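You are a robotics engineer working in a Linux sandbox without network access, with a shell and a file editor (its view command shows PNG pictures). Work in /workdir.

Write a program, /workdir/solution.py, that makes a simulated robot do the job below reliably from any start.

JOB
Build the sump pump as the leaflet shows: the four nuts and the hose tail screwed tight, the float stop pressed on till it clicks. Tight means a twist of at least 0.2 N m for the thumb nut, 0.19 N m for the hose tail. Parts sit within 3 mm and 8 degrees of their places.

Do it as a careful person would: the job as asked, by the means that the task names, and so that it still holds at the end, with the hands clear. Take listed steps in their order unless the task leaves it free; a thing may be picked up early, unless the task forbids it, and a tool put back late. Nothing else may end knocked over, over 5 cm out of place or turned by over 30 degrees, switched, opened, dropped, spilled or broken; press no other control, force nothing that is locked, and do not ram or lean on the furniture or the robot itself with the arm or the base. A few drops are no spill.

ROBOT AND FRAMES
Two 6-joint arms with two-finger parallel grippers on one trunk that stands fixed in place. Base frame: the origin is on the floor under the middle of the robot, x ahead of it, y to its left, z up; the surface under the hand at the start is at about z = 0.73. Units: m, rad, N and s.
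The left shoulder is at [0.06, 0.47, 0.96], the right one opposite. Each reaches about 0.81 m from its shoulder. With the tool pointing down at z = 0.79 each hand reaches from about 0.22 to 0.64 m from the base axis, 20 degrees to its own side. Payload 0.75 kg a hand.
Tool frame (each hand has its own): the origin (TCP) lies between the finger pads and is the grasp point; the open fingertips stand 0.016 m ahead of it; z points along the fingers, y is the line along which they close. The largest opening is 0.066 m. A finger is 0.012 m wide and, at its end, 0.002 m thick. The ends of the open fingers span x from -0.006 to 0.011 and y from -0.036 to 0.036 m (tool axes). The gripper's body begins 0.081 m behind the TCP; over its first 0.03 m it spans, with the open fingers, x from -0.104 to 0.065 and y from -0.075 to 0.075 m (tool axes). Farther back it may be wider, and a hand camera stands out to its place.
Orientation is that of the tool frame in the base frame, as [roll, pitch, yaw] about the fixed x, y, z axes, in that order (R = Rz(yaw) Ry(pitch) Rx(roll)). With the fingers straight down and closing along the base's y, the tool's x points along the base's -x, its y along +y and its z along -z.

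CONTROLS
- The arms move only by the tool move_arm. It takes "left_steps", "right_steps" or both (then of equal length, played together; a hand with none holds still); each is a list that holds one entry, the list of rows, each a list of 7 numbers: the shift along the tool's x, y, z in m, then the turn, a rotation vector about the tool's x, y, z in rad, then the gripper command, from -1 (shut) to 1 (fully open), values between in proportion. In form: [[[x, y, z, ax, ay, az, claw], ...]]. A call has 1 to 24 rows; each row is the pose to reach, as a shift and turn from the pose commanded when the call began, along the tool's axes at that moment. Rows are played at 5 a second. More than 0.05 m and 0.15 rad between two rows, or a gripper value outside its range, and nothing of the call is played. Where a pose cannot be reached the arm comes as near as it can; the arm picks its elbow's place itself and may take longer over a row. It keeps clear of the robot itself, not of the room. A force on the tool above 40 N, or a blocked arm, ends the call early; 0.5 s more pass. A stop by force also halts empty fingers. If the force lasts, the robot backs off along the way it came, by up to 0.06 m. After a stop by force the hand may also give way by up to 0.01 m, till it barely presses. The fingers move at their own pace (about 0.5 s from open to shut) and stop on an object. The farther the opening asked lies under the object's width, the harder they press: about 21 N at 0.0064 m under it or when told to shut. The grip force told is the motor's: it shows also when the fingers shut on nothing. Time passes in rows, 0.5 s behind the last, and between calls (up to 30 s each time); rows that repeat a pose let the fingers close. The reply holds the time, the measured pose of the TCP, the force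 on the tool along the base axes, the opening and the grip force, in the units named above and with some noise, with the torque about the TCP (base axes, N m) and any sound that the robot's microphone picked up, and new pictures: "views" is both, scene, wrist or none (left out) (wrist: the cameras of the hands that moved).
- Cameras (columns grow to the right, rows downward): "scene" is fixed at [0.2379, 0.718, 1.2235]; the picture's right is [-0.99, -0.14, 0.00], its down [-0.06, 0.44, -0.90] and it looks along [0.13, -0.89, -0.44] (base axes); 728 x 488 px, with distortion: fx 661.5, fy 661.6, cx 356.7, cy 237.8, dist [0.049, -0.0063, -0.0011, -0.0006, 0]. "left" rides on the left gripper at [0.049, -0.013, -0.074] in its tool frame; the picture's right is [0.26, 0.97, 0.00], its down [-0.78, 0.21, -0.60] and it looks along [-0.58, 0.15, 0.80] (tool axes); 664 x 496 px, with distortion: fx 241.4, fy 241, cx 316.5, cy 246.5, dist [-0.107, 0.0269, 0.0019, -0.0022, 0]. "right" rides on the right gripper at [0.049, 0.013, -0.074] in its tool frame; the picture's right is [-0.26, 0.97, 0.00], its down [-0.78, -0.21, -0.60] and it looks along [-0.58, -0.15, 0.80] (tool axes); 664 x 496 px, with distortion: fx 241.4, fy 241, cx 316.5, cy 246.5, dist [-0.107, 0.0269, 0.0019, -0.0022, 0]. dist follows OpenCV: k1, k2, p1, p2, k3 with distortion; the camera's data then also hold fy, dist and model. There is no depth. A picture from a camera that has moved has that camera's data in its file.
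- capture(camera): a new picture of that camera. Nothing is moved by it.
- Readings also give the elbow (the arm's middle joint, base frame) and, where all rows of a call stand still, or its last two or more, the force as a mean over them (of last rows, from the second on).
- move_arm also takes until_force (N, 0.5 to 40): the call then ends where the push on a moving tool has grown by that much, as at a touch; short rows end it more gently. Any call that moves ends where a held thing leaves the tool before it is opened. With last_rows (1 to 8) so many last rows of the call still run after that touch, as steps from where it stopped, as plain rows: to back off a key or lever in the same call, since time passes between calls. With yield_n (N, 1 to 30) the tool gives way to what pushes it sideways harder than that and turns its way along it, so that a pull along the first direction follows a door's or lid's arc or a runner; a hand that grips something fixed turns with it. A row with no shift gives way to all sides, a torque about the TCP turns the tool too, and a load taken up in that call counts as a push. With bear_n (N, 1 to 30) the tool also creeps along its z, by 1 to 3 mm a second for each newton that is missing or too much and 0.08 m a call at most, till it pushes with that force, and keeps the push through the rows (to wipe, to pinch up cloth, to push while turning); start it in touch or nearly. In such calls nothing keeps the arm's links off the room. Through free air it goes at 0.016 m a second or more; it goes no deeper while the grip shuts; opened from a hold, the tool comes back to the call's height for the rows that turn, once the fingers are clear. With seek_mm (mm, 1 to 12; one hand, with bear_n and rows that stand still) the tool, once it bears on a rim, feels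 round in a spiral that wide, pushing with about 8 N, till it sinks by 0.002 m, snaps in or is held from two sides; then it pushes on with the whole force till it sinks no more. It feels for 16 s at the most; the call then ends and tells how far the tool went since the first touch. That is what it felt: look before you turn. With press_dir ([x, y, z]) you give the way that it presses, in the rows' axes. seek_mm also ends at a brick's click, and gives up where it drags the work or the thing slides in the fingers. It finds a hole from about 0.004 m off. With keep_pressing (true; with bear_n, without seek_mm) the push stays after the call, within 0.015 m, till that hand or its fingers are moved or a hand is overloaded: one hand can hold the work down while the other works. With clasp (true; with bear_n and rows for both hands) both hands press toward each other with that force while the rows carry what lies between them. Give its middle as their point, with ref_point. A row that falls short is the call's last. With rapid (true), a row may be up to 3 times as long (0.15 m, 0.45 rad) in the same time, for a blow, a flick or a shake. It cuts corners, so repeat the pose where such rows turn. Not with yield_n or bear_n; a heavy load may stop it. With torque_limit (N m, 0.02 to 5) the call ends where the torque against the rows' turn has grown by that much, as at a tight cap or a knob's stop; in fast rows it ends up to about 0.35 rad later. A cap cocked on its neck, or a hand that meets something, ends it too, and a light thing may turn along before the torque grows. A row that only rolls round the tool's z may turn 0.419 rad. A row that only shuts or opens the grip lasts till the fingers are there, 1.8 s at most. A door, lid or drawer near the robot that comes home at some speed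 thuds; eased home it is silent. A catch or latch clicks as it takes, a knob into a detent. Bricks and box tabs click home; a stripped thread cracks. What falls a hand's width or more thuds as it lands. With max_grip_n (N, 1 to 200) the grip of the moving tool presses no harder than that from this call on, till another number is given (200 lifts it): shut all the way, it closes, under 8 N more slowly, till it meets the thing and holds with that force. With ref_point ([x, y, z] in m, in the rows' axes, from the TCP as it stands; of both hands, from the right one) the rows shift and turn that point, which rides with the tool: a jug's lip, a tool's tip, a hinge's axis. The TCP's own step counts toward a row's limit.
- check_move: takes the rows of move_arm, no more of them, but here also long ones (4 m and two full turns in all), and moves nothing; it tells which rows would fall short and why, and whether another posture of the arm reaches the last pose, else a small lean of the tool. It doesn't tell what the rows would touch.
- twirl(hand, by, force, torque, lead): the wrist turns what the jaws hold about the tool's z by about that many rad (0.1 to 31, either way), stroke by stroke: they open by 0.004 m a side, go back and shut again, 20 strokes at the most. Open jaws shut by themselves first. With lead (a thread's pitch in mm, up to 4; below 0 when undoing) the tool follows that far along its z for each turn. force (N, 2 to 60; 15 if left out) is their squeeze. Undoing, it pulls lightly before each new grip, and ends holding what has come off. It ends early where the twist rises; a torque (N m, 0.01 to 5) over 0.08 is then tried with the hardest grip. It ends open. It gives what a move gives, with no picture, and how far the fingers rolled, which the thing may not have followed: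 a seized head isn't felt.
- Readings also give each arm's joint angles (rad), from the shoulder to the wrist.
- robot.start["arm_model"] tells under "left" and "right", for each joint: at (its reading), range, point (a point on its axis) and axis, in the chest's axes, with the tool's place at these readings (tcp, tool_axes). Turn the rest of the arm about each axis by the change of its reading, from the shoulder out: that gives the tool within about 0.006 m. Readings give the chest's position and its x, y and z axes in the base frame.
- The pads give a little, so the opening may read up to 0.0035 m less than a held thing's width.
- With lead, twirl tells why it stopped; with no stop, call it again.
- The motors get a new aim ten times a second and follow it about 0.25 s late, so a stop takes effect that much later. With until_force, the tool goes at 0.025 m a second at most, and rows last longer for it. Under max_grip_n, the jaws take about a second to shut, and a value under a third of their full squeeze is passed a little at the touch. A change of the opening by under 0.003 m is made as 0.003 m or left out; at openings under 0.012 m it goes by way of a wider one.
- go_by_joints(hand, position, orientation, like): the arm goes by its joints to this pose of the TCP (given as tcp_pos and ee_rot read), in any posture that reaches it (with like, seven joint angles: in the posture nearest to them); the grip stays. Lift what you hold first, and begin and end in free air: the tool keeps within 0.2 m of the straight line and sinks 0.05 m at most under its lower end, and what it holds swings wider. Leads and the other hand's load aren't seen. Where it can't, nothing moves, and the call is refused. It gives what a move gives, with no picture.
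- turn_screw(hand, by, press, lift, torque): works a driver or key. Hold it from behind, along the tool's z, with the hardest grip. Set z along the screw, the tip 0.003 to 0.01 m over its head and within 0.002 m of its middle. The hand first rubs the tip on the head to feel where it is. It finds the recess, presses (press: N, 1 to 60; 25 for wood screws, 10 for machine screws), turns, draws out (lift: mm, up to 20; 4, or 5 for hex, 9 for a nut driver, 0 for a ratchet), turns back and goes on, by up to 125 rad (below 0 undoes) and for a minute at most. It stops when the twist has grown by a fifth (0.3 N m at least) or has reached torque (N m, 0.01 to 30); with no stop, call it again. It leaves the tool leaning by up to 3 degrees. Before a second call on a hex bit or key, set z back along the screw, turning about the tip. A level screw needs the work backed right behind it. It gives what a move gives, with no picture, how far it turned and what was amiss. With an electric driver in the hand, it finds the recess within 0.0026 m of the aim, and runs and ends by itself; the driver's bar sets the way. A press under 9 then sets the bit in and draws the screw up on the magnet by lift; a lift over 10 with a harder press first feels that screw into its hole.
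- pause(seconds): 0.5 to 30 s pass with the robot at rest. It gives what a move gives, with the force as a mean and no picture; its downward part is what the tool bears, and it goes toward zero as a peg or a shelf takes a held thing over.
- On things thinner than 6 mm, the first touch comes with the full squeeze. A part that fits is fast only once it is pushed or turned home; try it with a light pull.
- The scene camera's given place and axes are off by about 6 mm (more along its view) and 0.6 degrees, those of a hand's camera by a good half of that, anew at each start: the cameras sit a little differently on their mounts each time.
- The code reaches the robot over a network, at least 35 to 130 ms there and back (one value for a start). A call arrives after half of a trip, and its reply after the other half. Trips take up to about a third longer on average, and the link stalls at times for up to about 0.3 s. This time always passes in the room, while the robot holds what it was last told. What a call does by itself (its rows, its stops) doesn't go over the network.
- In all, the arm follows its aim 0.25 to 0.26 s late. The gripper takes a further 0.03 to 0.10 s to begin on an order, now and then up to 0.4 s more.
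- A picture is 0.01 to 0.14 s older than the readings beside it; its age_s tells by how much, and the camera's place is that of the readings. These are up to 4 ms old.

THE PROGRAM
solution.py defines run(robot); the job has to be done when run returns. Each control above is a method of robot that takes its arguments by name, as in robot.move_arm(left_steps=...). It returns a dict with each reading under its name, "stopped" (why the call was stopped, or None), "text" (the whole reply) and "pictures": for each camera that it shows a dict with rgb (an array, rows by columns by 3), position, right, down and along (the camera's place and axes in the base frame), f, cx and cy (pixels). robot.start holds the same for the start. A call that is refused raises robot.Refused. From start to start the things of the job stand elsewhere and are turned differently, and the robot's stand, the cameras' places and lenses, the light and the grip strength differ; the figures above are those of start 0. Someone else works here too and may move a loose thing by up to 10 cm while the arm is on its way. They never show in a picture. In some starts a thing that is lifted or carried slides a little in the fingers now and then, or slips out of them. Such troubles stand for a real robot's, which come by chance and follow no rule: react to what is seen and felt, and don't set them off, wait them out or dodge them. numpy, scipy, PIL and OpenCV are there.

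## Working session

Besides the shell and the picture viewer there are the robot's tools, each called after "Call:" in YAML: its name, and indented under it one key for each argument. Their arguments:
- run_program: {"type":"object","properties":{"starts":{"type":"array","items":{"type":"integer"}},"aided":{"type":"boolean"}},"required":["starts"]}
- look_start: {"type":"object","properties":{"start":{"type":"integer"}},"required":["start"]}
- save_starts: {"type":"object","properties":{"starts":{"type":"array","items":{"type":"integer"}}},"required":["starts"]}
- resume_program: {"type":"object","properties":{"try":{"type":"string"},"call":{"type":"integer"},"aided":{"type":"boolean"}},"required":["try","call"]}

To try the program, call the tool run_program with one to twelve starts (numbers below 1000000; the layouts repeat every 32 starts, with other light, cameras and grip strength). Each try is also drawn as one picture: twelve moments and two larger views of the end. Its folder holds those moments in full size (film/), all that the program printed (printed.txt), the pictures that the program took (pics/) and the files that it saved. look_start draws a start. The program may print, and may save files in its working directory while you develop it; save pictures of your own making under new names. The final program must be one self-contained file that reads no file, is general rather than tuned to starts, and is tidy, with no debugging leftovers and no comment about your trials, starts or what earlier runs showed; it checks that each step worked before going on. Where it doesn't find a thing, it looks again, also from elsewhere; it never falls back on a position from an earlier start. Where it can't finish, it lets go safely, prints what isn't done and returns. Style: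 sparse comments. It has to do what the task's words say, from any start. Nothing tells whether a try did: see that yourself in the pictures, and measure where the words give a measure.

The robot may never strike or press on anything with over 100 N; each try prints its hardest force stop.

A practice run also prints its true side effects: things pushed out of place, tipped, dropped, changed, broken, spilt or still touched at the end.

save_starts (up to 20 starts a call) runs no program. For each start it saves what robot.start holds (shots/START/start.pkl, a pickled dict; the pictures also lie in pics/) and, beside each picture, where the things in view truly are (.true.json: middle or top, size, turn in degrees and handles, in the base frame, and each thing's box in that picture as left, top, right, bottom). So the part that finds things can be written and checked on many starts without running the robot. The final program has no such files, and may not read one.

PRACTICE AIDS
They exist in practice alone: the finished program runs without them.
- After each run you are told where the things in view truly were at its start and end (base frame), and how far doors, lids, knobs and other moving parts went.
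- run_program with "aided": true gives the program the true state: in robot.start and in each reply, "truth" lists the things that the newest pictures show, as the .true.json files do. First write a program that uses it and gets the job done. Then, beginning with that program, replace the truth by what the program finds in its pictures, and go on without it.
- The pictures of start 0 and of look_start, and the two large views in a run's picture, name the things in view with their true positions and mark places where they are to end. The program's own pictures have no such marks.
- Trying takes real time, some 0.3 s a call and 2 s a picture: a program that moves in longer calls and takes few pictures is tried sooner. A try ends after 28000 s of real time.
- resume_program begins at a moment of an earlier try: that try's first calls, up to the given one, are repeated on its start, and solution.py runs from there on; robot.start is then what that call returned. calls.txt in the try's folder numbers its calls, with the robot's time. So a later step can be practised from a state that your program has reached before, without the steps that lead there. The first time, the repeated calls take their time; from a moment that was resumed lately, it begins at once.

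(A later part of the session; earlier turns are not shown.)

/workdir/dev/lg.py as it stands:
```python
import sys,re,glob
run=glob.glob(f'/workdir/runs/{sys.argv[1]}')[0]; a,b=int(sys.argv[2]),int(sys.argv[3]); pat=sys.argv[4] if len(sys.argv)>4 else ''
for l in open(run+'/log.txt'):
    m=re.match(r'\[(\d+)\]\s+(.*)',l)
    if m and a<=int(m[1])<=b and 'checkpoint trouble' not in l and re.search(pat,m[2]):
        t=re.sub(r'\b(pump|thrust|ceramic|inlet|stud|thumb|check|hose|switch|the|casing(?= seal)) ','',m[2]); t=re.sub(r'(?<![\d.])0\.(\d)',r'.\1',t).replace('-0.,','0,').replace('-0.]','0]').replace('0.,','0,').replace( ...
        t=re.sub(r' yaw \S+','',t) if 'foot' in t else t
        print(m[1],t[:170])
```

```bash
cd /workdir; cat src/j_handling.py
```

```text
# ---------------------------------------------------------------- taking and setting down

SPINS = np.array([pose(rot(Z * a * DEG)) for a in range(0, 360, 15)])
PADS = TIP - Z * 0.005
RELAY_TOLL = 1.5
LANDMARKS = FOOT.shape.points(24)[0]
Stance = collections.namedtuple('Stance', 'cost arm T tool width opening')
Move = collections.namedtuple('Move', 'cost take put direct')


def twins(kind, T, flipped=False):
    """The poses in which a part looks and fits as it does in this one."""
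    if not kind.round:
        return T[None]
    if T[2, 2] < 0.99:
        T = T @ pose(rot(Z * np.arctan2(T[2, 1], T[2, 0])))
    ends = [T] + [T @ turn(Y * np.pi, kind.shape.middle)] * bool(flipped and kind.two_way and T[2, 2] < 0.7)
    return np.concatenate([end @ SPINS for end in ends])


def headroom(T, kind):
    """How far a part has to be lifted for the journey."""
    return max(0.045, CRUISE - skin_balls(kind.shape, T)[:, 2].min())


class Handler(Bench):
    """Takes parts and sets them down."""

    def __init__(self, robot):
        super().__init__(robot)
        self.failures, self.dice, self.doubted = 0, np.random.default_rng(1), None

    def spots(self, part, avoid, anyhow=False):
        """Free places on the board, away from some points: for each the part's equal poses there, and a toll.

        Anyhow, a held part is laid down as it lies in the fingers; a washer aslant, so that it topples.
        """
        kind = part.kind
        free = (beyond(self.board, GRID) < 0.012).astype(np.uint8)
        for shape, T in self.bodies(part) + self.racks:
            cv2.fillConvexPoly(free, cv2.convexHull(cells(apply(T, shape.skin()))[:, ::-1].copy()), 0)
        free[tuple(cells(avoid[avoid[:, 2] < BOARD + kind.height + 0.02]).T)] = 0
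        room = cv2.distanceTransform(free, cv2.DIST_L2, 5) * PITCH_XY
        ways = [(S[:3, :3], SPINS[:1], 0) for S in SPINS[::2]]
        if kind.round:
            ways = [(np.eye(3), SPINS[::2], 2 * (kind is SHAFT))]
            if kind is SHAFT or (part.T[2, 2] < 0.7 and kind not in (WASHER, SEAL)):
                ways += [(S[:3, :3] @ rot(Y * np.pi / 2), SPINS[::12], 1) for S in SPINS[::3]]
        if anyhow:
            slant = rot(X * 0.4 * (kind is WASHER))
            ways = [(S[:3, :3] @ slant @ DOWN @ part.held[:3, :3], SPINS[:1], 0) for S in SPINS[::4]]
        for x, y in itertools.product(np.arange(-0.135, 0.136, 0.03), np.arange(-0.36, 0.361, 0.03)):
            for R, spins, toll in ways:
                T = resting(kind, R, apply(self.board, (x, y, 0)), BOARD + 0.007 * anyhow)
                least = room[tuple(cells(apply(T, kind.shape.skin()[::3])).T)].min()
                if least > 0.012:
                    yield T @ spins, toll + 20 * max(0, 0.035 - least)

    def stance(self, part, grasp, poses, strains, rise, taking, things):
        """The best of these ways for the hand to stand at a part, or None."""
        arm, hold, width, _ = grasp
        best, things = None, things + [(part.kind.shape, None)]
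        for k in np.argsort(strains):
            if not strains[k] < (best.cost if best else np.inf):
                break
            tool, things[-1] = poses[k] @ hold, (part.kind.shape, poses[k])
            for extra, toll in ((0.014, 0), (0.008, 0.3)) if taking else [(0.007, 0)]:
                opening = min(width + extra, OPEN)
                balls = moved(tool, hand_balls(int(opening / MM)))
                lever = np.linalg.norm(balls[:, :3] - apply(tool, TIP), axis=1) - opening / 2
                balls[:, 3] += np.clip(0.08 * lever, 0, 0.006)
                room = 0.004
                for height in (0, 0.01, 0.025, (0.025 + rise) / 2, rise):
                    if room > -0.003:
                        room = clearance(balls + (0, 0, height, 0), things if taking else things[:-1], room)
                cost = strains[k] + toll + 250 * (0.004 - room) + 3000 * max(0, -0.001 - room) * (not part.arm)
                if room > -0.003 and (best is None or cost < best.cost):
                    best = Stance(cost, arm, poses[k], tool, width, opening)
                if room == 0.004:
                    break
        return best

    def plan(self, part, goal, rise, spots=(), ignored=()):
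        """The first move on the cheapest way to a goal, straight or by one of the spots; None if there is none.

        Costs begin as what the joints alone allow, and the room for the hand is checked only where it matters.
        """
        kind, things = part.kind, self.things(part, *ignored)
        grasps = [(arm, *grasp) for arm in self.arms for grasp in kind.grasps]
        grasps += [(part.arm, inv(part.held), part.arm.width, 0)] if part.arm else []
        stops = [twins(kind, part.T, True), twins(kind, part.T if goal is None else goal)] + [s for s, _ in spots]
        rises = [headroom(part.T, kind), rise] + [headroom(s[0], kind) for s, _ in spots]
        sizes = [len(s) for s in stops]
        poses, ends = np.concatenate(stops), np.cumsum([0] + sizes)
        lifts = np.repeat([shift(Z * h) for h in rises], sizes, 0)
        strains = self.dice.random((len(grasps), len(poses))) * 0.4 * min(self.failures, 3)
        for row, grasp in zip(strains, grasps):
            tools, spare = poses @ grasp[1], not (part.arm and grasp is grasps[-1])
            row += np.maximum(*(strain(grasp[0].shoulder, T, spare) for T in (tools, lifts @ tools)))
            row += np.where(tools[:, 2, 2] < -0.1, 2 * abs(tools[:, 2, 1]), np.inf)
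            final = slice(ends[1], ends[2])
            row[final] += np.inf if goal is None else self.blindness(tools[final], rise, (kind.shape, grasp[1]))
        costs = np.minimum.reduceat(strains, ends[:-1], 1)
        base, known, unknown = np.array([[g[3]] for g in grasps]), {}, np.ones(costs.shape, bool)
        if part.arm:
            costs[:, 0], costs[-1, 0], unknown[:, 0], known[len(grasps) - 1, 0] = np.inf, 0, False, None
        tolls = np.array([np.inf, 0] + [RELAY_TOLL * (1 + part.relays) + toll for _, toll in spots])
        hope = np.array([12 + 3 * (1 - s[0, 2, 2]) + 5 * norm(s[0, :3, 3] - self.foot.T[:3, 3]) for s in stops])
        hope += np.inf if part.relays > 2 and goal is not None else 0
        while True:
            guess = costs + (len(known) / 150) ** 2 * unknown
            there, on = base + guess + guess[:, :1], (base + guess + guess[:, 1:2])[:len(grasps) - bool(part.arm)]
            rest = np.where(np.arange(len(stops)) == 1, 0, np.minimum(on.min(0), hope))
            total = there.min(0) + rest + tolls
            stop = total.argmin()
            if total[stop] == np.inf or (goal is not None and costs[:, 1].min() == np.inf):
                return None
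            first, second = there[:, stop].argmin(), on[:, stop].argmin()
            onward = bool(stop > 1 and rest[stop] < hope[stop])
            needed = [(first, 0), (first, stop)] + [(second, 1), (second, stop)] * onward
            g, s = next((key for key in needed if key not in known), (None, None))
            if g is None:
                return Move(total[stop], known[first, 0], known[first, stop], stop == 1)
            known[g, s] = self.stance(part, grasps[g], stops[s], strains[g, ends[s]:ends[s + 1]], rises[s],
                                      s != 1 and not (part.arm and g == len(grasps) - 1), things)
            costs[g, s], unknown[g, s] = known[g, s].cost if known[g, s] else np.inf, False

    def blindness(self, tools, rise, load=None):
        """A cost for tool poses from which the camera sees little of the pump past the fingers and their load."""
        P = (apply(self.foot.T, LANDMARKS) - Z * rise / 2 - tools[:, None, :3, 3]) @ tools[:, :3, :3]
        shown = ahead(P)
        if load:
            shape, hold = load
            shown[shown] = ~shape.hides(apply(hold, EYE), apply(hold, P[shown]))
        return np.interp(shown.mean(1), (0, 0.05, 0.18, 0.32), (8, 3, 0.7, 0))

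    def bring(self, part, goal, rise, avoid=Z[None]):
        """Get a part into a hand that can put it at the goal, and return the stance there.

        With no goal the part is set down on a free spot.
        """
        for _ in range(12):
            if not part.arm and (part.lost or part.unsure) and not self.search(part):
                raise Trouble(f'the {part.kind.name} was not found')
            aim, part.T = None if part.unsure else goal, part.T if part.arm else self.grounded(part)
            move, spots = self.plan(part, aim, rise), []
            if move is None or move.cost > RELAY_TOLL + 0.6:
                spots = list(self.spots(part, avoid))
                move = self.plan(part, aim, rise, spots)
            if move is None and part.arm:
                move = self.plan(part, None, rise, list(self.spots(part, avoid, anyhow=True)))
            show(part, move)  #D
            if goal is not None and not part.arm:
                wish = move or self.plan(part, aim, rise, spots, self.loose())
                if wish and self.unblock(part, wish.take, (-0.001, 0.002, -1)[self.failures % 3] if move else 0.002):
                    continue
            if move is None and not part.arm and self.failures and self.rake(part):
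                continue
            if move is None:
                part.unsure = not part.arm
                raise Trouble(f'no way was found to move the {part.kind.name}')
            if not part.arm:
                self.take(part, move.take)
            elif move.direct:
                return move.put
            else:
                self.set_down(part, move.put)
                if goal is None:
                    return None
        raise Trouble(f'the {part.kind.name} could not be brought to its place')

    def grounded(self, part):
        """A resting part's pose, raised where it seems to have sunk into the board or the table."""
        low = min(apply(part.T, part.kind.shape.skin()), key=lambda p: p[2])
        floor = BOARD if low[2] > BOARD - 0.006 and beyond(self.board, low) < 0 else TABLE
        return lifted(part.T, max(0, floor - low[2]))

    def unblock(self, part, stance, room):
        """Move away a loose neighbour that leaves the hand less than this room at a part; False if there is none."""
        hand = hand_balls(int(stance.opening / MM))
        balls = np.vstack([moved(lifted(stance.tool, h), hand) for h in (0, 0.015, 0.04)])
        for other in self.loose():
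            if other is not part and clearance(balls, [other.body]) < room:
                self.bring(other, None, 0, balls[:, :3] - np.outer(balls[:, 3], Z))
                return True
        return False

    def rakes(self, part):
        """Ways to draw a part out of a corner by its top: the cost, the arm, its pose and the stroke."""
        things, skin = self.things(part), skin_balls(part.kind.shape, lifted(part.T, 0.004))
        top, least = np.r_[part.middle[:2], skin[:, 2].max() - 0.004], min(clearance(skin, things), 0) - 0.001
        for way in SPINS[:, :3, 0]:
            if min(clearance(skin + (*way * d, 0), things) for d in (0.004, 0.01, 0.018, 0.026)) < least:
                continue
            space = clearance(np.array([[*top + way * 0.03 + Z * 0.04, 0]]), things, 0.04)
            for arm, lean, S in itertools.product(self.arms, (0, 0.25, 0.5, 0.8), SPINS[::3]):
                R = rot(np.cross(Z, way) * lean) @ S[:3, :3] @ DOWN
                tool = pose(R, top + way * 0.4 * part.kind.radius - R @ TIP)
                poses = [shift(way * d + Z * h) @ tool for d, h in ((0, 0.007), (0, 0.03), (0, 0.06), (0.026, 0.007))]
                cost = max(strain(arm.shoulder, T) for T in poses) + lean - 100 * space
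                room = cost < np.inf and min(clearance(moved(T, hand_balls(4)), things, 0.004) for T in poses)
                if room > 0:
                    yield cost - 500 * room + 0.3 * self.failures * self.dice.random(), arm, tool, way * 0.026

    def rake(self, part):
        """Draw a small part into the open with the shut fingertips; False if there is no way."""
        best = part.kind.radius < 0.015 and min(self.rakes(part), key=lambda r: r[0], default=None)
        if not best:
            return False
        _, arm, tool, stroke = best
        log('RAKE', best[0], arm.name, tool[:3, 2], stroke / MM)  #D
        part.unsure = True
        self.visit(arm, lifted(tool, 0.06), 0.03)
        found = self.see(arm.picture(), part, part.T, doubt(sigmas(0.004, 0.003, 0.02, 0.002)), 0.008)
        tool = shift((found.T - part.T)[:3, 3] * found.good) @ tool
        arm.clasp(0)
        if arm.settle(lifted(tool, 0.007), within=0.001):
            arm.go(lifted(tool, -0.003), pace=0.002, touching=True)
            start, shares = arm.T, np.arange(-0.2, 1.1, 0.07).clip(0)
            arm.play([arm.pressing(shift(stroke * u) @ start, 4) for u in shares], touching=True)
            log('raked', (arm.T - start)[:3, 3] / MM, arm.reply[arm.name + '_wrist_force'])  #D
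            part.T = shift((arm.T - start)[:3, 3] * (1, 1, 0)) @ part.T
        self.release(arm, 0)
        return True

    def seize(self, part, stance):
        arm, kind, rise = stance.arm, part.kind, headroom(part.T, part.kind)
        part.T, hold = stance.T, inv(stance.T) @ stance.tool
        lean = 0.02 if part.T[2, 2] > 0.995 else 0.07
        self.visit(arm, lifted(stance.tool, rise), stance.opening)
        for height, side, reach, within, tries in ((0.022, 0.005, 0.014, 0.001, 2), (0, 0.001, 0.004, 0.0006, 3)):
            cov = doubt(sigmas(side, min(side, 0.003), lean, lean * (2 - 1.9 * kind.round)))
            guesses = [part.T @ turn(lean * S[:3, 0], kind.shape.middle) for S in SPINS[::6] if lean > 0.05]
            found = self.see(arm.picture(), part, part.T, cov, reach, guesses=guesses)
            if not found.good:
                part.unsure = True
                raise Trouble(f'the {kind.name} is not where it was')
            part.T, part.score = found.T, found.score
            x = gap(stance.T, found.T)
            if norm(x[:3]) > 0.015 or norm(x[3:]) > 0.2:
                raise Trouble(f'the {kind.name} has been moved')
            if not arm.settle(lifted(part.T @ hold, height), TIP, within, tries) and not height:
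                self.release(arm, stance.opening)
                raise Trouble(f'something is in the way of the fingers at the {kind.name}')
        if apply(stance.tool, TIP)[2] < BOARD + 0.002 and kind in (WASHER, SEAL):
            arm.go(lifted(arm.T, -0.004), pace=0.002, touching=True)
        log('at', gap(part.T @ hold, arm.T)[:3] / MM)  #D
        arm.clasp(0)
        log('grip', arm.width / MM, stance.width / MM, arm.reply[arm.name + '_grip_force'])  #D
        flipped = kind is WASHER and 0.001 < arm.width < 0.003
        if abs(arm.width + 0.001 - stance.width) > 0.003 and not flipped:
            part.unsure = True
            self.release(arm, stance.opening)
            raise Trouble(f'the fingers missed the {kind.name}')
        part.arm, part.width, part.shape, arm.load = arm, arm.width, kind.shape, part
        held = inv(arm.T) @ part.T
        part.held = part.taken = shift(-Y * apply(held @ hold, TIP)) @ held
        if flipped:
            raise Trouble('the stud washer has flipped in the fingers')

    def take(self, part, stance):
        arm, self.doubted = stance.arm, part.middle
        self.seize(part, stance)
        start, self.doubted = arm.T, None
        if not self.lift(arm):
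            arm.go(start, touching=True)
            self.release(arm, stance.opening)
            part.unsure = True
            raise Trouble(f'the {part.kind.name} does not come free')
        self.see_load(arm, arm.picture(), 0.0012)

    def lift(self, arm):
        """Go straight up until the hand and its load are free to travel; False if they are held back."""
        balls, things = moved(arm.T, arm.balls()), self.obstacles()
        height = next((h for h in np.arange(0, 0.13, 0.005) if clearance(balls + (0, 0, h, 0), things) > 0.012), 0.13)
        return not height or arm.rise(height + 0.002)

    def see_load(self, arm, view, spread=0.0007):
        """Fit the held part; where it has slid or swung between the pads, find it there."""
        part = arm.load
        T, in_pads, droop = arm.T @ part.held, shift(-PADS) @ part.held, 0.1 if part.kind is SEAL else 0.025
        swings = [X * a for a in (-0.24, -0.16, -0.08, 0.08, 0.16, 0.24) if part.kind is SEAL]
        found = self.see(view.bare() if part.kind in (WASHER, BUSH) else view, part, T,
                         doubt([spread] * 3 + [droop, 0.04, 0.025], in_pads),
                         guesses=[arm.T @ turn(v, PADS) @ part.held for v in swings])
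        if found.score < max(SEEN + 0.05, part.score - 0.12) and found.count > 15:
            swings += [Y * a * DEG for a in range(-84, 90, 12) if a]
            guesses = [arm.T @ part.taken] + [arm.T @ turn(v, PADS) @ part.held for v in swings]
            wide = self.see(view, part, T, doubt([0.007, 0.0012, 0.007, 2 * droop, 0.5, 0.1], in_pads), 0.016,
                            guesses=guesses, plane=arm.T[:3, [0, 2]].T)
            between = apply(inv(wide.T) @ arm.T, PADS + np.outer(np.linspace(-0.5, 0.5, 15) * arm.width, Y))
            if wide.score > found.score + 0.06 and part.kind.shape.distance(between).min() < 0.007:
                found = wide
        if found.count > 15 and found.score < SEEN - 0.07:
            part.T, part.unsure = T, True
            raise Trouble(f'the {part.kind.name} is not seen in the fingers')
        part.T, part.held, part.unsure = found.T, inv(arm.T) @ found.T, False
        part.score = max(found.score, part.score - 0.04)

    def release(self, arm, opening):
        part = arm.load
        arm.go(arm.T, touching=True)
        if part:
            part.T, part.arm, part.held, arm.load = arm.T @ part.held, None, None, None
        arm.clasp(opening)
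        arm.rise(0.02, pace=0.004)
        self.lift(arm)

    def lower(self, arm, goal, floor, stride, lag=0.0045):
        """Lower the load to a height over the goal; False if it is held up on the way."""
        aim = arm.height(goal)
        while aim > floor:
            aim = max(aim - stride, floor)
            arm.go(arm.over(goal, aim), pace=0.002, touching=True)
            log('  lower', aim / MM, gap(goal, arm.T @ arm.load.held)[:3] / MM, arm.reply[arm.name + '_wrist_force'])  #D
            if arm.height(goal) > aim + lag:
                return False
        return True

    def set_down(self, part, stance):
        arm = stance.arm
        self.visit(arm, arm.over(stance.T, CRUISE - BOARD))
        if not part.unsure:
            self.see_load(arm, arm.picture())
        arm.settle(arm.over(stance.T, 0.03 if part.unsure else 0.009), within=0.0015, tries=2)
        self.lower(arm, stance.T, -0.02 if part.unsure else -0.009, 0.004)
        self.release(arm, stance.opening)
        cov = doubt(sigmas(0.003, 0.002, 0.03, 0.002 if part.kind.round else 0.05))
        found = self.see(arm.picture(), part, stance.T, cov, 0.008)
        part.T, part.unsure = found.T if found.good else stance.T, not found.good or found.T[2, 2] < 0.99
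        part.relays += 1

    def recover(self):
        """After trouble: note what has left the fingers, get into free air, and look round where a grasp failed."""
        for arm in self.arms:
            part = arm.load
            if part and part.kind is WASHER and 0.001 < arm.width < 0.007:
                # It has flipped and is pinched by its faces.
                part.held, part.width, part.unsure = pose(rot(X * np.pi / 2), part.held[:3, 3]), arm.width, True
            if part and arm.width < 0.4 * part.width:
                part.T, part.arm, part.held, part.lost, arm.load = arm.T @ part.held, None, None, True, None
            if not arm.load and arm.opening < arm.width - 0.002:
                arm.clasp(arm.width + 0.007)
            self.lift(arm)
        point, self.doubted = self.doubted, None
        if point is not None:
            self.review(point)
```

```bash
cd /workdir; cat src/k_fitting.py
```

```text
# ---------------------------------------------------------------- building the pump

class Seat:
    """Where a part comes to rest on its guide, with heights over that (mm).

    entry: it meets its stud, rod or bore; clear: it passes over all else; lift: the hand needs room from here up;
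    loose: it may be let go; floor: the hand lowers it no farther; thread: how far it is screwed on from there.
    """

    def __init__(self, kind, at, entry, clear=0, guide=FOOT, lift=0, loose=4.5, floor=-5, thread=0):
        self.kind, self.guide, self.at, self.part, self.done = kind, guide, np.array(at) * MM, None, False
        self.entry, self.clear, self.lift = entry * MM, max(entry, clear) * MM, lift * MM
        self.loose, self.floor, self.thread = loose * MM, floor * MM, thread * MM
        self.turned, self.twists, self.tight = 0, [], 0


def leaflet():
    crosswise = [STUDS[k] for k in (0, 2, 1, 3)]
    return [Seat(SHAFT, (0, 0, 3.5), 13.7, 20), Seat(SCREEN, (0, 0, 0), 17.2, 80),
            Seat(BUSH, (0, 0, 13.7), 60.3, guide=SHAFT), Seat(CASING, (0, 0, 17.2), 43.5, 62),
            Seat(IMPELLER, (0, 0, 22.7), 51.3, guide=SHAFT), Seat(SEAL, (0, 0, 19.1), 5, 42, CASING, 36, 10.5, 5),
            Seat(MOTOR, (0, 0, 42), 18.7, 38),
            *[Seat(WASHER, (*at, 48), 12.7, lift=6.5, loose=10.4, floor=4) for at in crosswise],
            *[Seat(NUT, (*at, 55.2), 5.5, 8, thread=5.2) for at in crosswise],
            Seat(VALVE, (*OUTLET, 21), 22.7, guide=CASING, lift=4, loose=11, floor=3),
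            Seat(TAIL, (*OUTLET, 39), 5, 17, CASING, thread=6),
            Seat(FLOAT, (*ROD, 7.5), 84.5), Seat(STOP, (*ROD, 83), 9, loose=10.5, floor=0)]


# The fingers on a threaded part: its width there, their height over its final place, the turn that is surely free.
WRENCH = {NUT: (0.0255, 0.0045, 34), TAIL: (0.0226, 0.030, 13), STOP: (0.0, 0.0158, 0)}
TIGHT = 5


class Fitter(Handler):
    """Fits the parts one after the other."""

    def __init__(self, robot):
        super().__init__(robot)
        self.seats, self.troubles = leaflet(), (Trouble, robot.Refused, ValueError)
        self.perch = Seat(WASHER, (*ROD, 82), 10, floor=0)

    def stretch(self, T):
        """How far the hands have to stretch for the studs of a foot at this pose; most so across the motor."""
        studs = apply(T, np.c_[STUDS, np.zeros(4)] * MM)[:, :2]
        ways = np.array([arm.shoulder[:2] - studs for arm in self.arms])
        across = np.maximum(0, (unit(ways) * unit(T[:2, 3] - studs)).sum(-1))
        return (np.maximum(0, np.linalg.norm(ways, axis=-1) - 0.58) * (1 + 2 * across ** 2)).min(0).max()

    def handier(self):
        """A pose for the foot that is worth the move, the small parts in its way and the space it needs; or None."""
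        start, options = self.foot.T, []
        small = [p for p in self.loose() if p.kind.round and not p.kind.rack]
        fixed, skin = self.bodies(self.foot, *small) + self.racks, FOOT.shape.skin()
        outline = skin[skin[:, 2] < 0][::3]
        room = min(clearance(skin_balls(*self.foot.body), self.bodies(self.foot) + self.racks), 0.012) - 0.002
        overhang = max(beyond(self.board, apply(start, outline)).max(), 0)
        for x, y, yaw in itertools.product(np.arange(-40, 1, 8) * MM, np.arange(-40, 41, 8) * MM, range(-16, 17, 8)):
            T = shift((x, y, 0)) @ start @ pose(rot(Z * yaw * DEG))
            x0 = gap(self.origin, T)
            if norm(x0[:2]) < 0.041 and abs(x0[5]) < 0.35 and beyond(self.board, apply(T, outline)).max() <= overhang:
                options.append((self.stretch(T) + 0.1 * np.hypot(x, y) + 0.0002 * abs(yaw), T))
        least, best = self.stretch(start) - 0.012, None
        for cost, T in sorted(options, key=lambda o: o[0]):
            if cost > least:
                break
            swept = np.vstack([skin_balls(FOOT.shape, start @ step(gap(start, T) * u)) for u in (1, 0.5)])
            blockers = [p for p in small if clearance(swept, [p.body], room) < room]
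            if cost + 0.012 * len(blockers) < least and clearance(swept, fixed, room) >= room:
                least, best = cost + 0.012 * len(blockers), (T, blockers, swept[:, :3])
        return best

    def draw_near(self):
        """Slide the bare foot by a few centimetres if its far studs are hard to reach."""
        foot, start, better = self.foot, self.foot.T, self.handier()
        if not better:
            return
        T, blockers, swept = better
        log('DRAW', self.stretch(start), self.stretch(T), (T - start)[:3, 3] / MM, gap(start, T)[5] / DEG, [p.kind.name for p in blockers])  #D
        for part in [arm.load for arm in self.arms if arm.load] + blockers:
            self.bring(part, None, 0, swept)
        move = self.plan(foot, T, 0.01)
        show(foot, move)  #D
        if move:
            arm = move.take.arm
            self.seize(foot, move.take)
            try:
                arm.settle(foot.T @ inv(start) @ T @ inv(foot.held), within=0.002, tries=2, pace=0.004)
            finally:
                self.release(arm, move.take.opening)
            self.find_pump(arm)

    def guide(self, seat):
        return next(p for p in self.parts if p.kind is seat.guide and p.place is not None)

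    def site(self, seat):
        return self.guide(seat).T @ shift(seat.at)

    def spots(self, part, avoid, anyhow=False):
        """A washer can also pass from hand to hand on the tip of the float rod."""
        yield from super().spots(part, avoid, anyhow)
        perch = self.site(self.perch)
        if part.kind is WASHER and clearance(skin_balls(WASHER.shape, perch), self.bodies(self.foot)) > 0.005:
            yield perch @ SPINS, 0

    def set_down(self, part, stance):
        if stance.T[2, 3] < PLATE + 0.07 or part.kind is not WASHER:
            return super().set_down(part, stance)
        self.insert(part, stance, self.perch, 0.025)
        part.place, part.relays = None, part.relays + 1

    def aim(self, arm, seat, fresh):
        """Look at the load, the pump and the part that guides the load."""
        view, guide = arm.picture(), self.guide(seat)
        if arm.load:
            self.see_load(arm, view)
        if not self.locate(view, fresh) and fresh:
            self.find_pump(arm)
            raise Trouble('the pump was not seen well')
        if guide.kind is SHAFT:
            upright = self.foot.T @ level(guide.place, guide.place[2, 3])
            guesses = [guide.T] + [upright @ pose(rot(S[:3, 0] * 0.04)) for S in SPINS[::4] if fresh]
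            found = self.see(view, guide, upright if fresh else guide.T,
                             doubt(sigmas(0.0003, 0.0003, 0.04 if fresh else 0.006, 0.002)), guesses=guesses)
            if fresh and not self.failures and found.count > 7 and found.score < 0.3:
                raise Trouble('the ceramic shaft is not seen in its place')
            if found.count > 9 and found.score > (0.35 if found.count > 20 else SEEN):
                guide.place = pose((inv(self.foot.T) @ found.T)[:3, :3], guide.place[:3, 3])
        elif guide.kind is CASING:
            found = self.see(view, guide, guide.T, doubt(sigmas(0.0003, 0.0001, 0.001, 0.004)))
            if found.count > 60 and found.good:
                guide.place = level(inv(self.foot.T) @ found.T, guide.place[2, 3])
        guide.T = self.foot.T @ guide.place
        return view

    def wiggle(self, arm, goal, radius, force):
        """Circle with the load, widest along the line of sight, while it presses lightly; True if it sinks."""
        before, sight = arm.height(goal), unit(goal[:3, 3] - apply(arm.T, EYE)) * (1, 1, 0)
        radii = radius * np.minimum(np.minimum(np.arange(1, 25) / 12, np.arange(23, -1, -1) / 3), 1)
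        oval = np.eye(3) + 0.8 * np.outer(sight, sight)
        poses = [shift(r * oval @ rot(Z * 0.8 * k) @ X) @ arm.over(goal, before) for k, r in enumerate(radii)]
        arm.play([arm.pressing(T, force) for T in poses], touching=True)
        log('  wiggle', radius / MM, gap(goal, arm.T @ arm.load.held)[:3] / MM, arm.reply[arm.name + '_wrist_force'])  #D
        return arm.height(goal) < before - 0.0015

    def insert(self, part, stance, seat, rise):
        """Lower a held part into its seat and let go of it."""
        arm, held, site = stance.arm, part.held, self.site(seat)
        spin = pose((inv(site) @ stance.T)[:3, :3])
        part.goal = site @ spin
        tool = arm.over(part.goal, rise)
        aside = shift(-0.025 * unit(tool[:3, 0] * (1, 1, 0))) @ tool
        self.visit(arm, aside if seat.guide is SHAFT and strain(arm.shoulder, aside) < np.inf else tool)
        between = [seat.entry + 0.008] if seat.clear > seat.entry + 0.015 else []
        heights = [seat.clear + 0.007, *between, seat.entry + 0.004]
        for k, height in enumerate(heights):
            self.aim(arm, seat, k == 0)
            goal, slip = self.site(seat) @ spin, gap(held, part.held)
            if norm(slip[:3]) > 0.005 or norm(slip[3:]) > 0.12 or norm((goal - site)[:3, 3]) > 0.018:
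                raise Trouble(f'the {part.kind.name} has to be aimed anew')
            arm.settle(arm.over(goal, height), part.held[:3, 3], 0.0004, 3 if height == heights[-1] else 2)
        log('  start', gap(goal, arm.T @ part.held)[:3] / MM, gap(goal, arm.T @ part.held)[3:] / DEG)  #D
        arm.heard, radii, light = '', [0.0014, 0.0027], part.kind is WASHER
        for _ in range(5):
            if self.lower(arm, goal, max(seat.entry - 0.008, seat.floor), 0.003, 0.003 if light else 0.0045):
                self.lower(arm, goal, seat.floor, 0.005, 0.003 if light else 0.0045)
            left = arm.height(goal) - seat.loose
            if left < -0.0025 or not radii or (left < -0.0005 and len(radii) < 2):
                break
            if not self.wiggle(arm, goal, radii[0], 1.5 if light else 2.5):
                radii.pop(0)
        self.see_load(arm, arm.picture())
        x, threaded = gap(goal, part.T), seat.entry > 0.05 or self.failures > 1
        log('  left', (x[2] - seat.loose) / MM, x[:3] / MM, x[3:] / DEG)  #D
        if (x[2] > seat.loose or norm(x[3:5]) > 0.25) and not (threaded and x[2] < seat.entry - 0.005):
            raise Trouble(f'the {part.kind.name} does not go in')
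        if part.kind is STOP:
            self.push(arm)
        self.release(arm, arm.width + 0.007)
        part.T, part.place, seat.part, seat.turned = goal, inv(self.foot.T) @ goal, part, 0
        self.check(arm, seat)

    def push(self, arm):
        """Press down harder and harder, until something is heard to snap home or the hand slips."""
        start = arm.T
        with contextlib.suppress(Trouble):
            for force in range(4, 33, 4):
                sunk = (start - arm.T)[2, 3]
                if self.snapped() or sunk > 0.012:
                    break
                arm.play([arm.pressing(lifted(start, -sunk), force - less) for less in (3, 2, 1, 0)], touching=True)
                log('  push', force, gap(start, arm.T)[:3] / MM, arm.reply[arm.name + '_wrist_force'], arm.heard)  #D

    def snapped(self):
        return any(word in arm.heard for arm in self.arms for word in ('snap', 'click'))

    def check(self, arm, seat):
        """See that a part sits in its seat; where it shows elsewhere, it is loose again."""
        part, kind = seat.part, seat.kind
        cov = doubt(sigmas(0.0012, 0.002, 0.04, 0.002 if kind.round else 0.02))
        for close in (False, True):
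            for view in self.look(part.middle, 0.17, arm=arm) if close else [arm.picture()]:
                self.locate(view, fresh=close)
                found = self.see(view, part, part.T, cov, 0.004)
                x = gap(part.T, found.T)
                log('CHECK', kind.name, found.good, x[:3] / MM, x[3:] / DEG)  #D
                if found.good and max(norm(x[:2]), x[2], norm(x[3:]) / 32) < (0.006 if kind is SEAL else 0.0035):
                    if kind in (SCREEN, CASING, MOTOR):
                        part.place = level(inv(self.foot.T) @ found.T, part.place[2, 3])
                    return
                if close and found.good:
                    part.T, part.place, seat.part = found.T, None, None
                    raise Trouble(f'the {kind.name} does not sit right')
        T, place, part.place, seat.part = part.T, part.place, None, None
        if self.search(part) and not part.near(T):
            raise Trouble(f'the {kind.name} fell off')
        part.T, part.place, part.lost, seat.part = T, place, False, part

    def wrench(self, seat):
        """The best way to stand over a threaded part: the arm, its lean, and the wrist's range that is free."""
        rolls, things, site = np.arange(-2.8, 2.81, 0.07), self.things(seat.part), self.site(seat)[:3, 3]
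        balls, away = hand_balls(round(WRENCH[seat.kind][0] / MM) + 6), unit((site - self.foot.T[:3, 3]) * (1, 1, 0))
        stands, best = [], (np.inf, None)
        for arm, back, out in itertools.product(self.arms, (0, 3, 6, 9, 13, 18, 24, 30, 36), (0, 4, 8, 12)):
            inward = unit((arm.shoulder - site) * (1, 1, 0))
            lean = swing(Z, Z + np.tan(back * DEG) * inward + np.tan(out * DEG) * away)
            tool = self.grip_pose(seat, arm, lean, 0)
            cost = max(strain(arm.shoulder, T, 0.7) for T in (tool, lifted(tool, 0.025))) + 6 * norm(lean)
            stands.append((cost + 0.3 * self.failures * self.dice.random(), arm, lean, tool))
        for cost, arm, lean, tool in sorted(stands, key=lambda s: s[0]):
            if cost + 0.3 >= best[0]:
                break
            tools = np.array([tool @ pose(rot(Z * roll)) for roll in rolls])
            runs, count = ndimage.label([abs(T[2, 1]) < 0.22 and all(
                clearance(moved(lifted(T, h), balls), things, 0.003) >= 0.003 for h in (0, 0.025)) for T in tools])
            for run in (np.flatnonzero(runs == k + 1)[:42] for k in range(count)):
                total = cost + 16 / len(run) + self.blindness(tools[run[[len(run) // 2]]], 0.03)[0]
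                if len(run) > 4 and total < best[0]:
                    best = total, arm, lean, rolls[run[0]], rolls[run[-1]]
        if best[1] is None:
            raise Trouble(f'no hand can turn the {seat.kind.name}')
        return best[1:]

    def grip_pose(self, seat, arm, lean, roll):
        """The tool's pose round a threaded part, with the wrist at this roll."""
        site = self.site(seat)
        point = apply(site, Z * (WRENCH[seat.kind][1] + 0.004 - seat.thread))
        R = rot(lean) @ rot(swing(Z, site[:3, 2])) @ rot(Z * heading(point - arm.shoulder)) @ DOWN
        return pose(R @ rot(Z * roll), point) @ shift(Z * (0.004 - TIP[2]))

    def stroke(self, arm, q, reach, opening, careful):
        """Open, roll back, shut and roll on. Returns the twist that is left on the wrist."""
        if careful:
            arm.clasp(opening)
            arm.roll(q, [-reach], [opening])
            arm.clasp(0)
            arm.roll(q, [reach] * 2, [0] * 2)
        else:
            arm.roll(q, [arm.q[5] - q[5]] + [-reach] * 4 + [reach] * 2, [opening] * 3 + [0] * 4)
        return -arm.moment @ arm.T[:3, 2]

    def screw(self, seat, arm, lean, low, high):
        """Turn a part until the pads slip on it, gently at the start and the end; False if the fingers lose it."""
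        width, _, free = WRENCH[seat.kind]
        opening, end, astray, last = width + 0.007, seat.turned + 1.5 * free + 6, True, None
        flattest = min(np.linspace(low + 0.17, high - 0.17, 15),
                       key=lambda roll: abs(self.grip_pose(seat, arm, lean, roll)[2, 1]))
        for count in itertools.count():
            if seat.tight >= TIGHT or seat.turned > end:
                return True
            starting, near = seat.turned < 3 and norm(lean) > 0.13, seat.turned > free or seat.tight > 0
            middle = flattest if starting else (low + high) / 2
            if astray or (starting, near) != last or count % 12 == 0:
                arm.clasp(opening)
                if count:
                    arm.roll(q, [0], [opening])
                if count % 12 == 0:
                    self.aim(arm, seat, fresh=False)
                tool = self.grip_pose(seat, arm, lean, middle) @ shift(-X * 0.002 * near)
                arm.settle(tool, within=0.0006)
                q = solve(arm.shoulder, tool)
            reach = min(middle - low, high - middle, 0.25 if seat.tight or starting else 0.36 if near else 0.8)
            twist = self.stroke(arm, q, reach, opening, careful=seat.tight > 0)
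            log('  stroke', count, twist, arm.width / MM, gap(tool, arm.T)[:3] / MM, arm.reply[arm.name + '_wrist_force'], seat.turned)  #D
            if abs(arm.width - width) > 0.004:
                return False
            seat.twists.append(twist)
            seat.turned, astray, last = seat.turned + 2 * reach, norm(gap(tool, arm.T)[:3]) > 0.004, (starting, near)
            hard = twist > min(np.median(seat.twists[:8]), 0.11) + 0.085
            seat.tight = seat.tight + 1 if hard else max(0, seat.tight - 0.5 * (not astray))

    def tighten(self, seat):
        part, (arm, lean, low, high) = seat.part, self.wrench(seat)
        middle, opening = (low + high) / 2, WRENCH[seat.kind][0] + 0.007
        log('WRENCH', arm.name, norm(lean) / DEG, low / DEG, high / DEG)  #D
        self.visit(arm, lifted(self.grip_pose(seat, arm, lean, middle), 0.03), opening)
        self.aim(arm, seat, fresh=True)
        arm.settle(lifted(self.grip_pose(seat, arm, lean, middle), 0.012), within=0.001, tries=2)
        held = self.screw(seat, arm, lean, low, high)
        self.release(arm, opening)
        view = self.aim(arm, seat, fresh=False)
        home = self.site(seat) @ shift(-Z * seat.thread)
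        found = max((self.see(view, part, lifted(home, h), doubt(sigmas(0.0007, 0.003, 0.02, 0.002)))
                     for h in (0, seat.thread)), key=lambda f: f.score)
        left = gap(home, found.T)[2]
        log('TIGHT', part.kind.name, seat.tight, len(seat.twists), left / MM)  #D
        if seat.tight < TIGHT and not found.good:
            self.check(arm, seat)
        if not held or (left > 0.003 if found.good else seat.tight < TIGHT):
            seat.tight = min(seat.tight, TIGHT - 2) * (left < 0.003)
            raise Trouble(f'the {part.kind.name} is not tight')
        part.T, part.place = home, inv(self.foot.T) @ home

    def press(self, seat):
        """Press the float stop home with the shut fingertips."""
        arm, lean, low, high = self.wrench(seat)
        self.visit(arm, lifted(self.grip_pose(seat, arm, lean, (low + high) / 2), 0.03), 0.004)
        self.aim(arm, seat, fresh=True)
        arm.clasp(0)
        tool = self.grip_pose(seat, arm, lean, (low + high) / 2) @ shift(-X * TIP[0])
        arm.settle(lifted(tool, 0.012))
        arm.go(lifted(tool, -0.002), pace=0.002, touching=True)
        self.push(arm)
        arm.go(arm.T, touching=True)
        arm.rise(0.03)
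        if not self.snapped():
            raise Trouble('the float stop did not click')

    def fill(self, seat):
        """Put the handiest loose part into a seat, unless a lost one turns out to have dropped into it."""
        loose = [p for p in self.parts if p.kind is seat.kind and p.place is None]
        for part in loose:
            if part.lost and self.search(part) and part.near(self.site(seat)):
                part.T, seat.part = self.site(seat), part
                part.place = inv(self.foot.T) @ part.T
                return self.check(self.nearest(part.middle), seat)
        loose = [part for part in loose if not part.lost]
        if not loose:
            raise Trouble(f'the {seat.kind.name} was not found')
        rise = max(seat.clear + 0.015, CRUISE - self.site(seat)[2, 3])
        goal = self.site(seat) @ shift(Z * seat.lift)

        def cost(part):
            move = self.plan(part, goal, rise - seat.lift)
            return -1 if part.arm else move.cost if move else 20 + norm(part.middle - goal[:3, 3])
        part = min(loose, key=cost) if loose[1:] else loose[0]
        for other in [arm.load for arm in self.arms if arm.load not in (None, part)]:
            self.bring(other, None, 0)
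        if part.arm and self.failures in ((5,) if part.kind is WASHER else (2, 5)):
            self.bring(part, None, 0)
        self.insert(part, self.bring(part, goal, rise - seat.lift), seat, rise)

    def mount(self, seat):
        shaft = self.seats[0]
        if seat.kind is BUSH and self.failures:
            self.check(self.nearest(self.foot.middle), shaft) if shaft.part else self.fill(shaft)
        if seat.part is None:
            self.fill(seat)
        if seat.thread:
            self.tighten(seat)
        if seat.kind is STOP and not self.snapped():
            self.press(seat)
        if seat.kind in (SCREEN, CASING, MOTOR, NUT, TAIL, FLOAT):
            self.join(seat.part)

    def persist(self, action, tries):
        """Repeat an action until it works."""
        for self.failures in range(tries):
            try:
                if self.failures:
                    self.recover()
                return action()
            except self.troubles as trouble:
                log('TROUBLE', trouble)  #D
                checkpoint(self, f'trouble{_ROBOT[0].calls}')  #D
                if self.failures == tries - 1:
                    raise

    def build(self):
        if not self.pump:
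            self.persist(self.calibrate, 2)
        if not self.surveyed:
            self.persist(lambda: self.identify(self.survey()), 2)
            checkpoint(self, 'survey')  #D
        if not self.seats[0].done:
            self.origin = self.foot.T
            self.persist(lambda: self.failures < 3 and self.draw_near(), 5)
            checkpoint(self, 'near')  #D
        for seat in self.seats:
            if not seat.done:
                self.persist(lambda: self.mount(seat), 8)
                seat.done = True
                checkpoint(self, f'{self.seats.index(seat):02d}{seat.kind.name.split()[-1]}')  #D

    def leave(self):
        """Set down what the hands hold, and take them out of the way."""
        self.recover()
        for arm in self.arms:
            if arm.load:
                self.bring(arm.load, None, 0)
        for arm in self.arms:
            self.park(arm)


def run(robot):
    fitter = Fitter(robot)
    for action in (fitter.build, lambda: fitter.persist(fitter.leave, 3)):
        try:
            action()
        except fitter.troubles as trouble:
            print(f'Stopped: {trouble}.')
    missing = [seat.kind.name for seat in fitter.seats if not (seat.done and seat.part)]
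    print('Not done: ' + ', '.join(missing) if missing else 'The pump is built.')
```

```bash
cd /workdir; export OMP_NUM_THREADS=1 OPENBLAS_NUM_THREADS=1; python3 dev/lg.py 047_start184 380 500 | cut -c1-220 | head -150
```

```text
381 see washer .76 38 col .98 [-2.5,-.8,1.3] [0,-.2,0.] e -3.2,-1.6,2.3 tilt .2/0
383 see washer .77 52 col .85 [-.2,0,-.1] [0,-.3,0] e -3.3,-1.5,2.2 tilt .5/0
384 at [.1,-.3,-.6]
385 grip 16.80 17.80 29.00
387 see washer .65 53 col .83 [.2,-.3,-.2] [.2,-.2,0.] e -3.6,-1.6,1.1 tilt .5/4
387 see washer .60 38 col .79 [.5,.1,-.4] [-2.5,2.7,0] e -3.0,-1.5,.9 tilt 3.6/4
387 PLAN washer 3.8 relay take - put left .0 at [475.8,114.7,835.7] grasp 0 lean 1 w 17
389 see washer .60 53 col .96 [.2,-.1,.2] [-.1,.6,0.] e -4.2,-1.4,1.4 tilt 1.0/4
389 see washer .60 37 col .97 [0,0,.8] [-2.8,3.4,0] e -4.2,-1.2,2.0 tilt 4.9/4
389 see foot .65 420 col .81 [.6,.5,-.8] [-.3,0,-.2] e -2.5,-1.3,-.8 tilt .3/0
392 see washer .63 53 col .98 [-.1,0,.1] [-.1,.4,0] e -3.5,-2.0,1.4 tilt .8/4
392 see foot .65 543 col .80 [.5,.4,.3] [0,-.1,0.] e -2.1,-1.7,-.5 tilt .3/0
396 start [-.2,-.3,13.3] [.1,.1,-.1]
397 lower 10.32 [.3,-.1,12.5] [-.5,.3,6.8]
398 lower 7.32 [.1,-.4,10.8] [-.1,.5,9.8]
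399 wiggle 1.40 [-1.1,-1.1,8.] [-.2,-1.0,1.9]
400 lower 4.95 [-1.1,-.9,7.1] [-1.7,.8,3.6]
401 lower 2.00 [-1.,-1.,4.5] [-1.1,1.1,4.1]
402 lower .00 [-.8,-.9,4.] [-2.9,1.5,9.6]
403 wiggle 1.40 [-.9,-.9,3.9] [.1,-1.2,5.9]
404 lower 2.00 [-.7,-.9,3.7] [-1.6,.8,6.1]
405 lower .00 [-.6,-.8,3.5] [-2.6,1.9,6.8]
406 see washer .56 50 col .93 [-.3,.2,-.6] [-.8,3.3,0] e -3.1,-1.3,.2 tilt 3.7/15
406 left -1.59 [-1.,-.6,2.9] [-.8,3.4,0]
411 see foot .64 455 col .82 [0,0,.3] [.2,-.1,0] e -2.2,-1.6,-.2 tilt .2/0
411 see washer .73 48 col .98 [-1.2,-.9,3.5] [1.,-3.1,0] e -3.9,-1.2,2.0 tilt 3.3/4
411 CHECK washer True [-1.2,-.9,3.5] [1.,-3.1,0]
411 PLAN washer 2.4 direct take right .2 at [476.6,113.5,835.5] grasp 48 lean 48 w 18 put right .9 at [520.2,-31.2,808.5] grasp 48 lean 48 w 18
415 see washer .80 35 col .98 [1.7,-.5,2.4] [0,.2,0] e -4.1,-1.9,.9 tilt .1/4
419 see washer .80 48 col .98 [.2,-.2,-.1] [.1,.1,0.] e -4.3,-1.9,.7 tilt .2/4
423 at [-1.1,.9,.6]
424 grip 16.50 17.80 28.90
428 !! right heard: thud
429 TROUBLE washer does not come free
435 inspect washer .41
441 inspect washer .83
441 found washer .83 [503.2,128.7,756.6] .00 False e -2.8,-1.3,1.6 tilt .0/0
441 PLAN washer 7.8 relay take left .7 at [503.2,128.7,755.6] grasp 0 lean 0 w 18 put left .1 at [476.6,113.5,835.5] grasp 0 lean 0 w 18
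444 see washer .86 37 col .98 [.4,-.1,.2] [0,0,0.] e -3.2,-1.4,1.8 tilt .1/0
446 see washer .85 50 col .98 [0,.1,.1] [0,-.2,0] e -3.2,-1.6,1.9 tilt .2/0
449 at [-.2,0,1.8]
450 grip 17.00 17.80 29.40
452 see washer .75 53 col .98 [.2,0,-.4] [-.3,-1.,0] e -3.7,-1.9,.9 tilt 1.2/0
452 PLAN washer 5.5 relay take - put left .0 at [476.6,113.5,835.5] grasp 1 lean 1 w 17
454 see washer .60 53 col .98 [.2,-.1,-.1] [-.4,2.2,0.] e -2.9,-2.2,.7 tilt 2.6/2
454 see washer .62 36 col .97 [-.1,-.2,.5] [-.9,4.5,0] e -3.2,-2.1,1.3 tilt 5.0/2
454 see foot .63 651 col .85 [.3,-2.2,-.2] [-.2,-.1,1.4] e -2.5,-2.0,-.2 tilt .2/0
457 see washer .61 52 col .98 [0,0,-.1] [-.1,.9,0.] e -3.3,-1.5,.2 tilt 1.3/1
457 see washer .63 35 col .97 [-.6,-.3,.9] [-.4,2.9,0.] e -3.9,-1.5,1.2 tilt 3.3/1
457 see foot .62 662 col .83 [-.3,-.1,-.2] [-.1,0,0.] e -2.6,-1.7,-.4 tilt .3/0
460 start [-.6,.1,13.7] [.1,.2,.1]
461 lower 10.69 [.1,-.2,11.5] [-1.1,1.1,2.6]
462 lower 7.69 [.4,-.5,11.] [-1.9,.1,7.9]
463 wiggle 1.40 [-1.1,-.7,9.3] [1.1,-1.6,1.2]
464 lower 6.29 [-.3,-.7,6.8] [-2.1,.4,2.3]
465 lower 3.29 [0,-.7,5.4] [-1.5,-.4,2.1]
466 lower 2.00 [-.3,-1.2,3.] [-.7,1.5,1.9]
467 lower .00 [-.3,-1.,2.1] [-.1,.5,3.4]
468 wiggle 1.40 [-.3,-1.,1.9] [1.6,-2.5,3.7]
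469 lower .00 [0,-1.,2.] [.5,.2,7.9]
470 see washer .54 49 col .97 [.3,.1,-.1] [-.1,2.3,0.] e -3.0,-1.5,.4 tilt 2.4/4
470 see washer .57 48 col .97 [-2.4,-.3,4.1] [.2,9.1,.1] e -5.4,-.5,4.5 tilt 9.1/4
470 left -2.55 [.2,-.9,1.9] [-.1,2.1,-.1]
474 see foot .63 661 col .85 [.5,-.3,.3] [0,-.1,-.1] e -2.8,-2.1,-.0 tilt .4/0
474 see washer .73 47 col .95 [-.8,-1.,2.2] [.5,-1.4,0.] e -4.1,-1.4,.9 tilt 1.2/4
474 CHECK washer True [-.8,-1.,2.2] [.5,-1.4,0.]
474 PLAN washer 2.6 direct take right .2 at [472.1,113.,835.6] grasp 48 lean 48 w 18 put right 1.2 at [520.8,-32.5,808.4] grasp 48 lean 48 w 18
478 see washer .66 45 col .92 [-.7,.1,1.8] [1.5,-.2,0] e -3.5,-1.3,.5 tilt 1.5/4
481 see washer .72 45 col .95 [-.3,-.1,0.] [1.1,-.4,0] e -3.8,-1.5,.5 tilt 2.6/4
484 at [1.4,-.5,-.1]
485 grip 16.50 17.80 28.70
490 TROUBLE washer does not come free
496 inspect washer .62
496 found washer .62 [468.1,111.8,850.5] 37.27 True e -2.9,-2.2,5.5 tilt 37.3/38
496 PLAN washer 7.9 direct take right 4.9 at [467.5,111.8,849.7] grasp 60 lean 40 w 18 put right 1.5 at [519.5,-31.9,808.4] grasp 60 lean 60 w 18
500 see washer .67 42 col .98 [-2.1,-.5,-3.2] [-2.4,1.5,0.] e -5.8,-3.9,3.7 tilt 36.7/38
```

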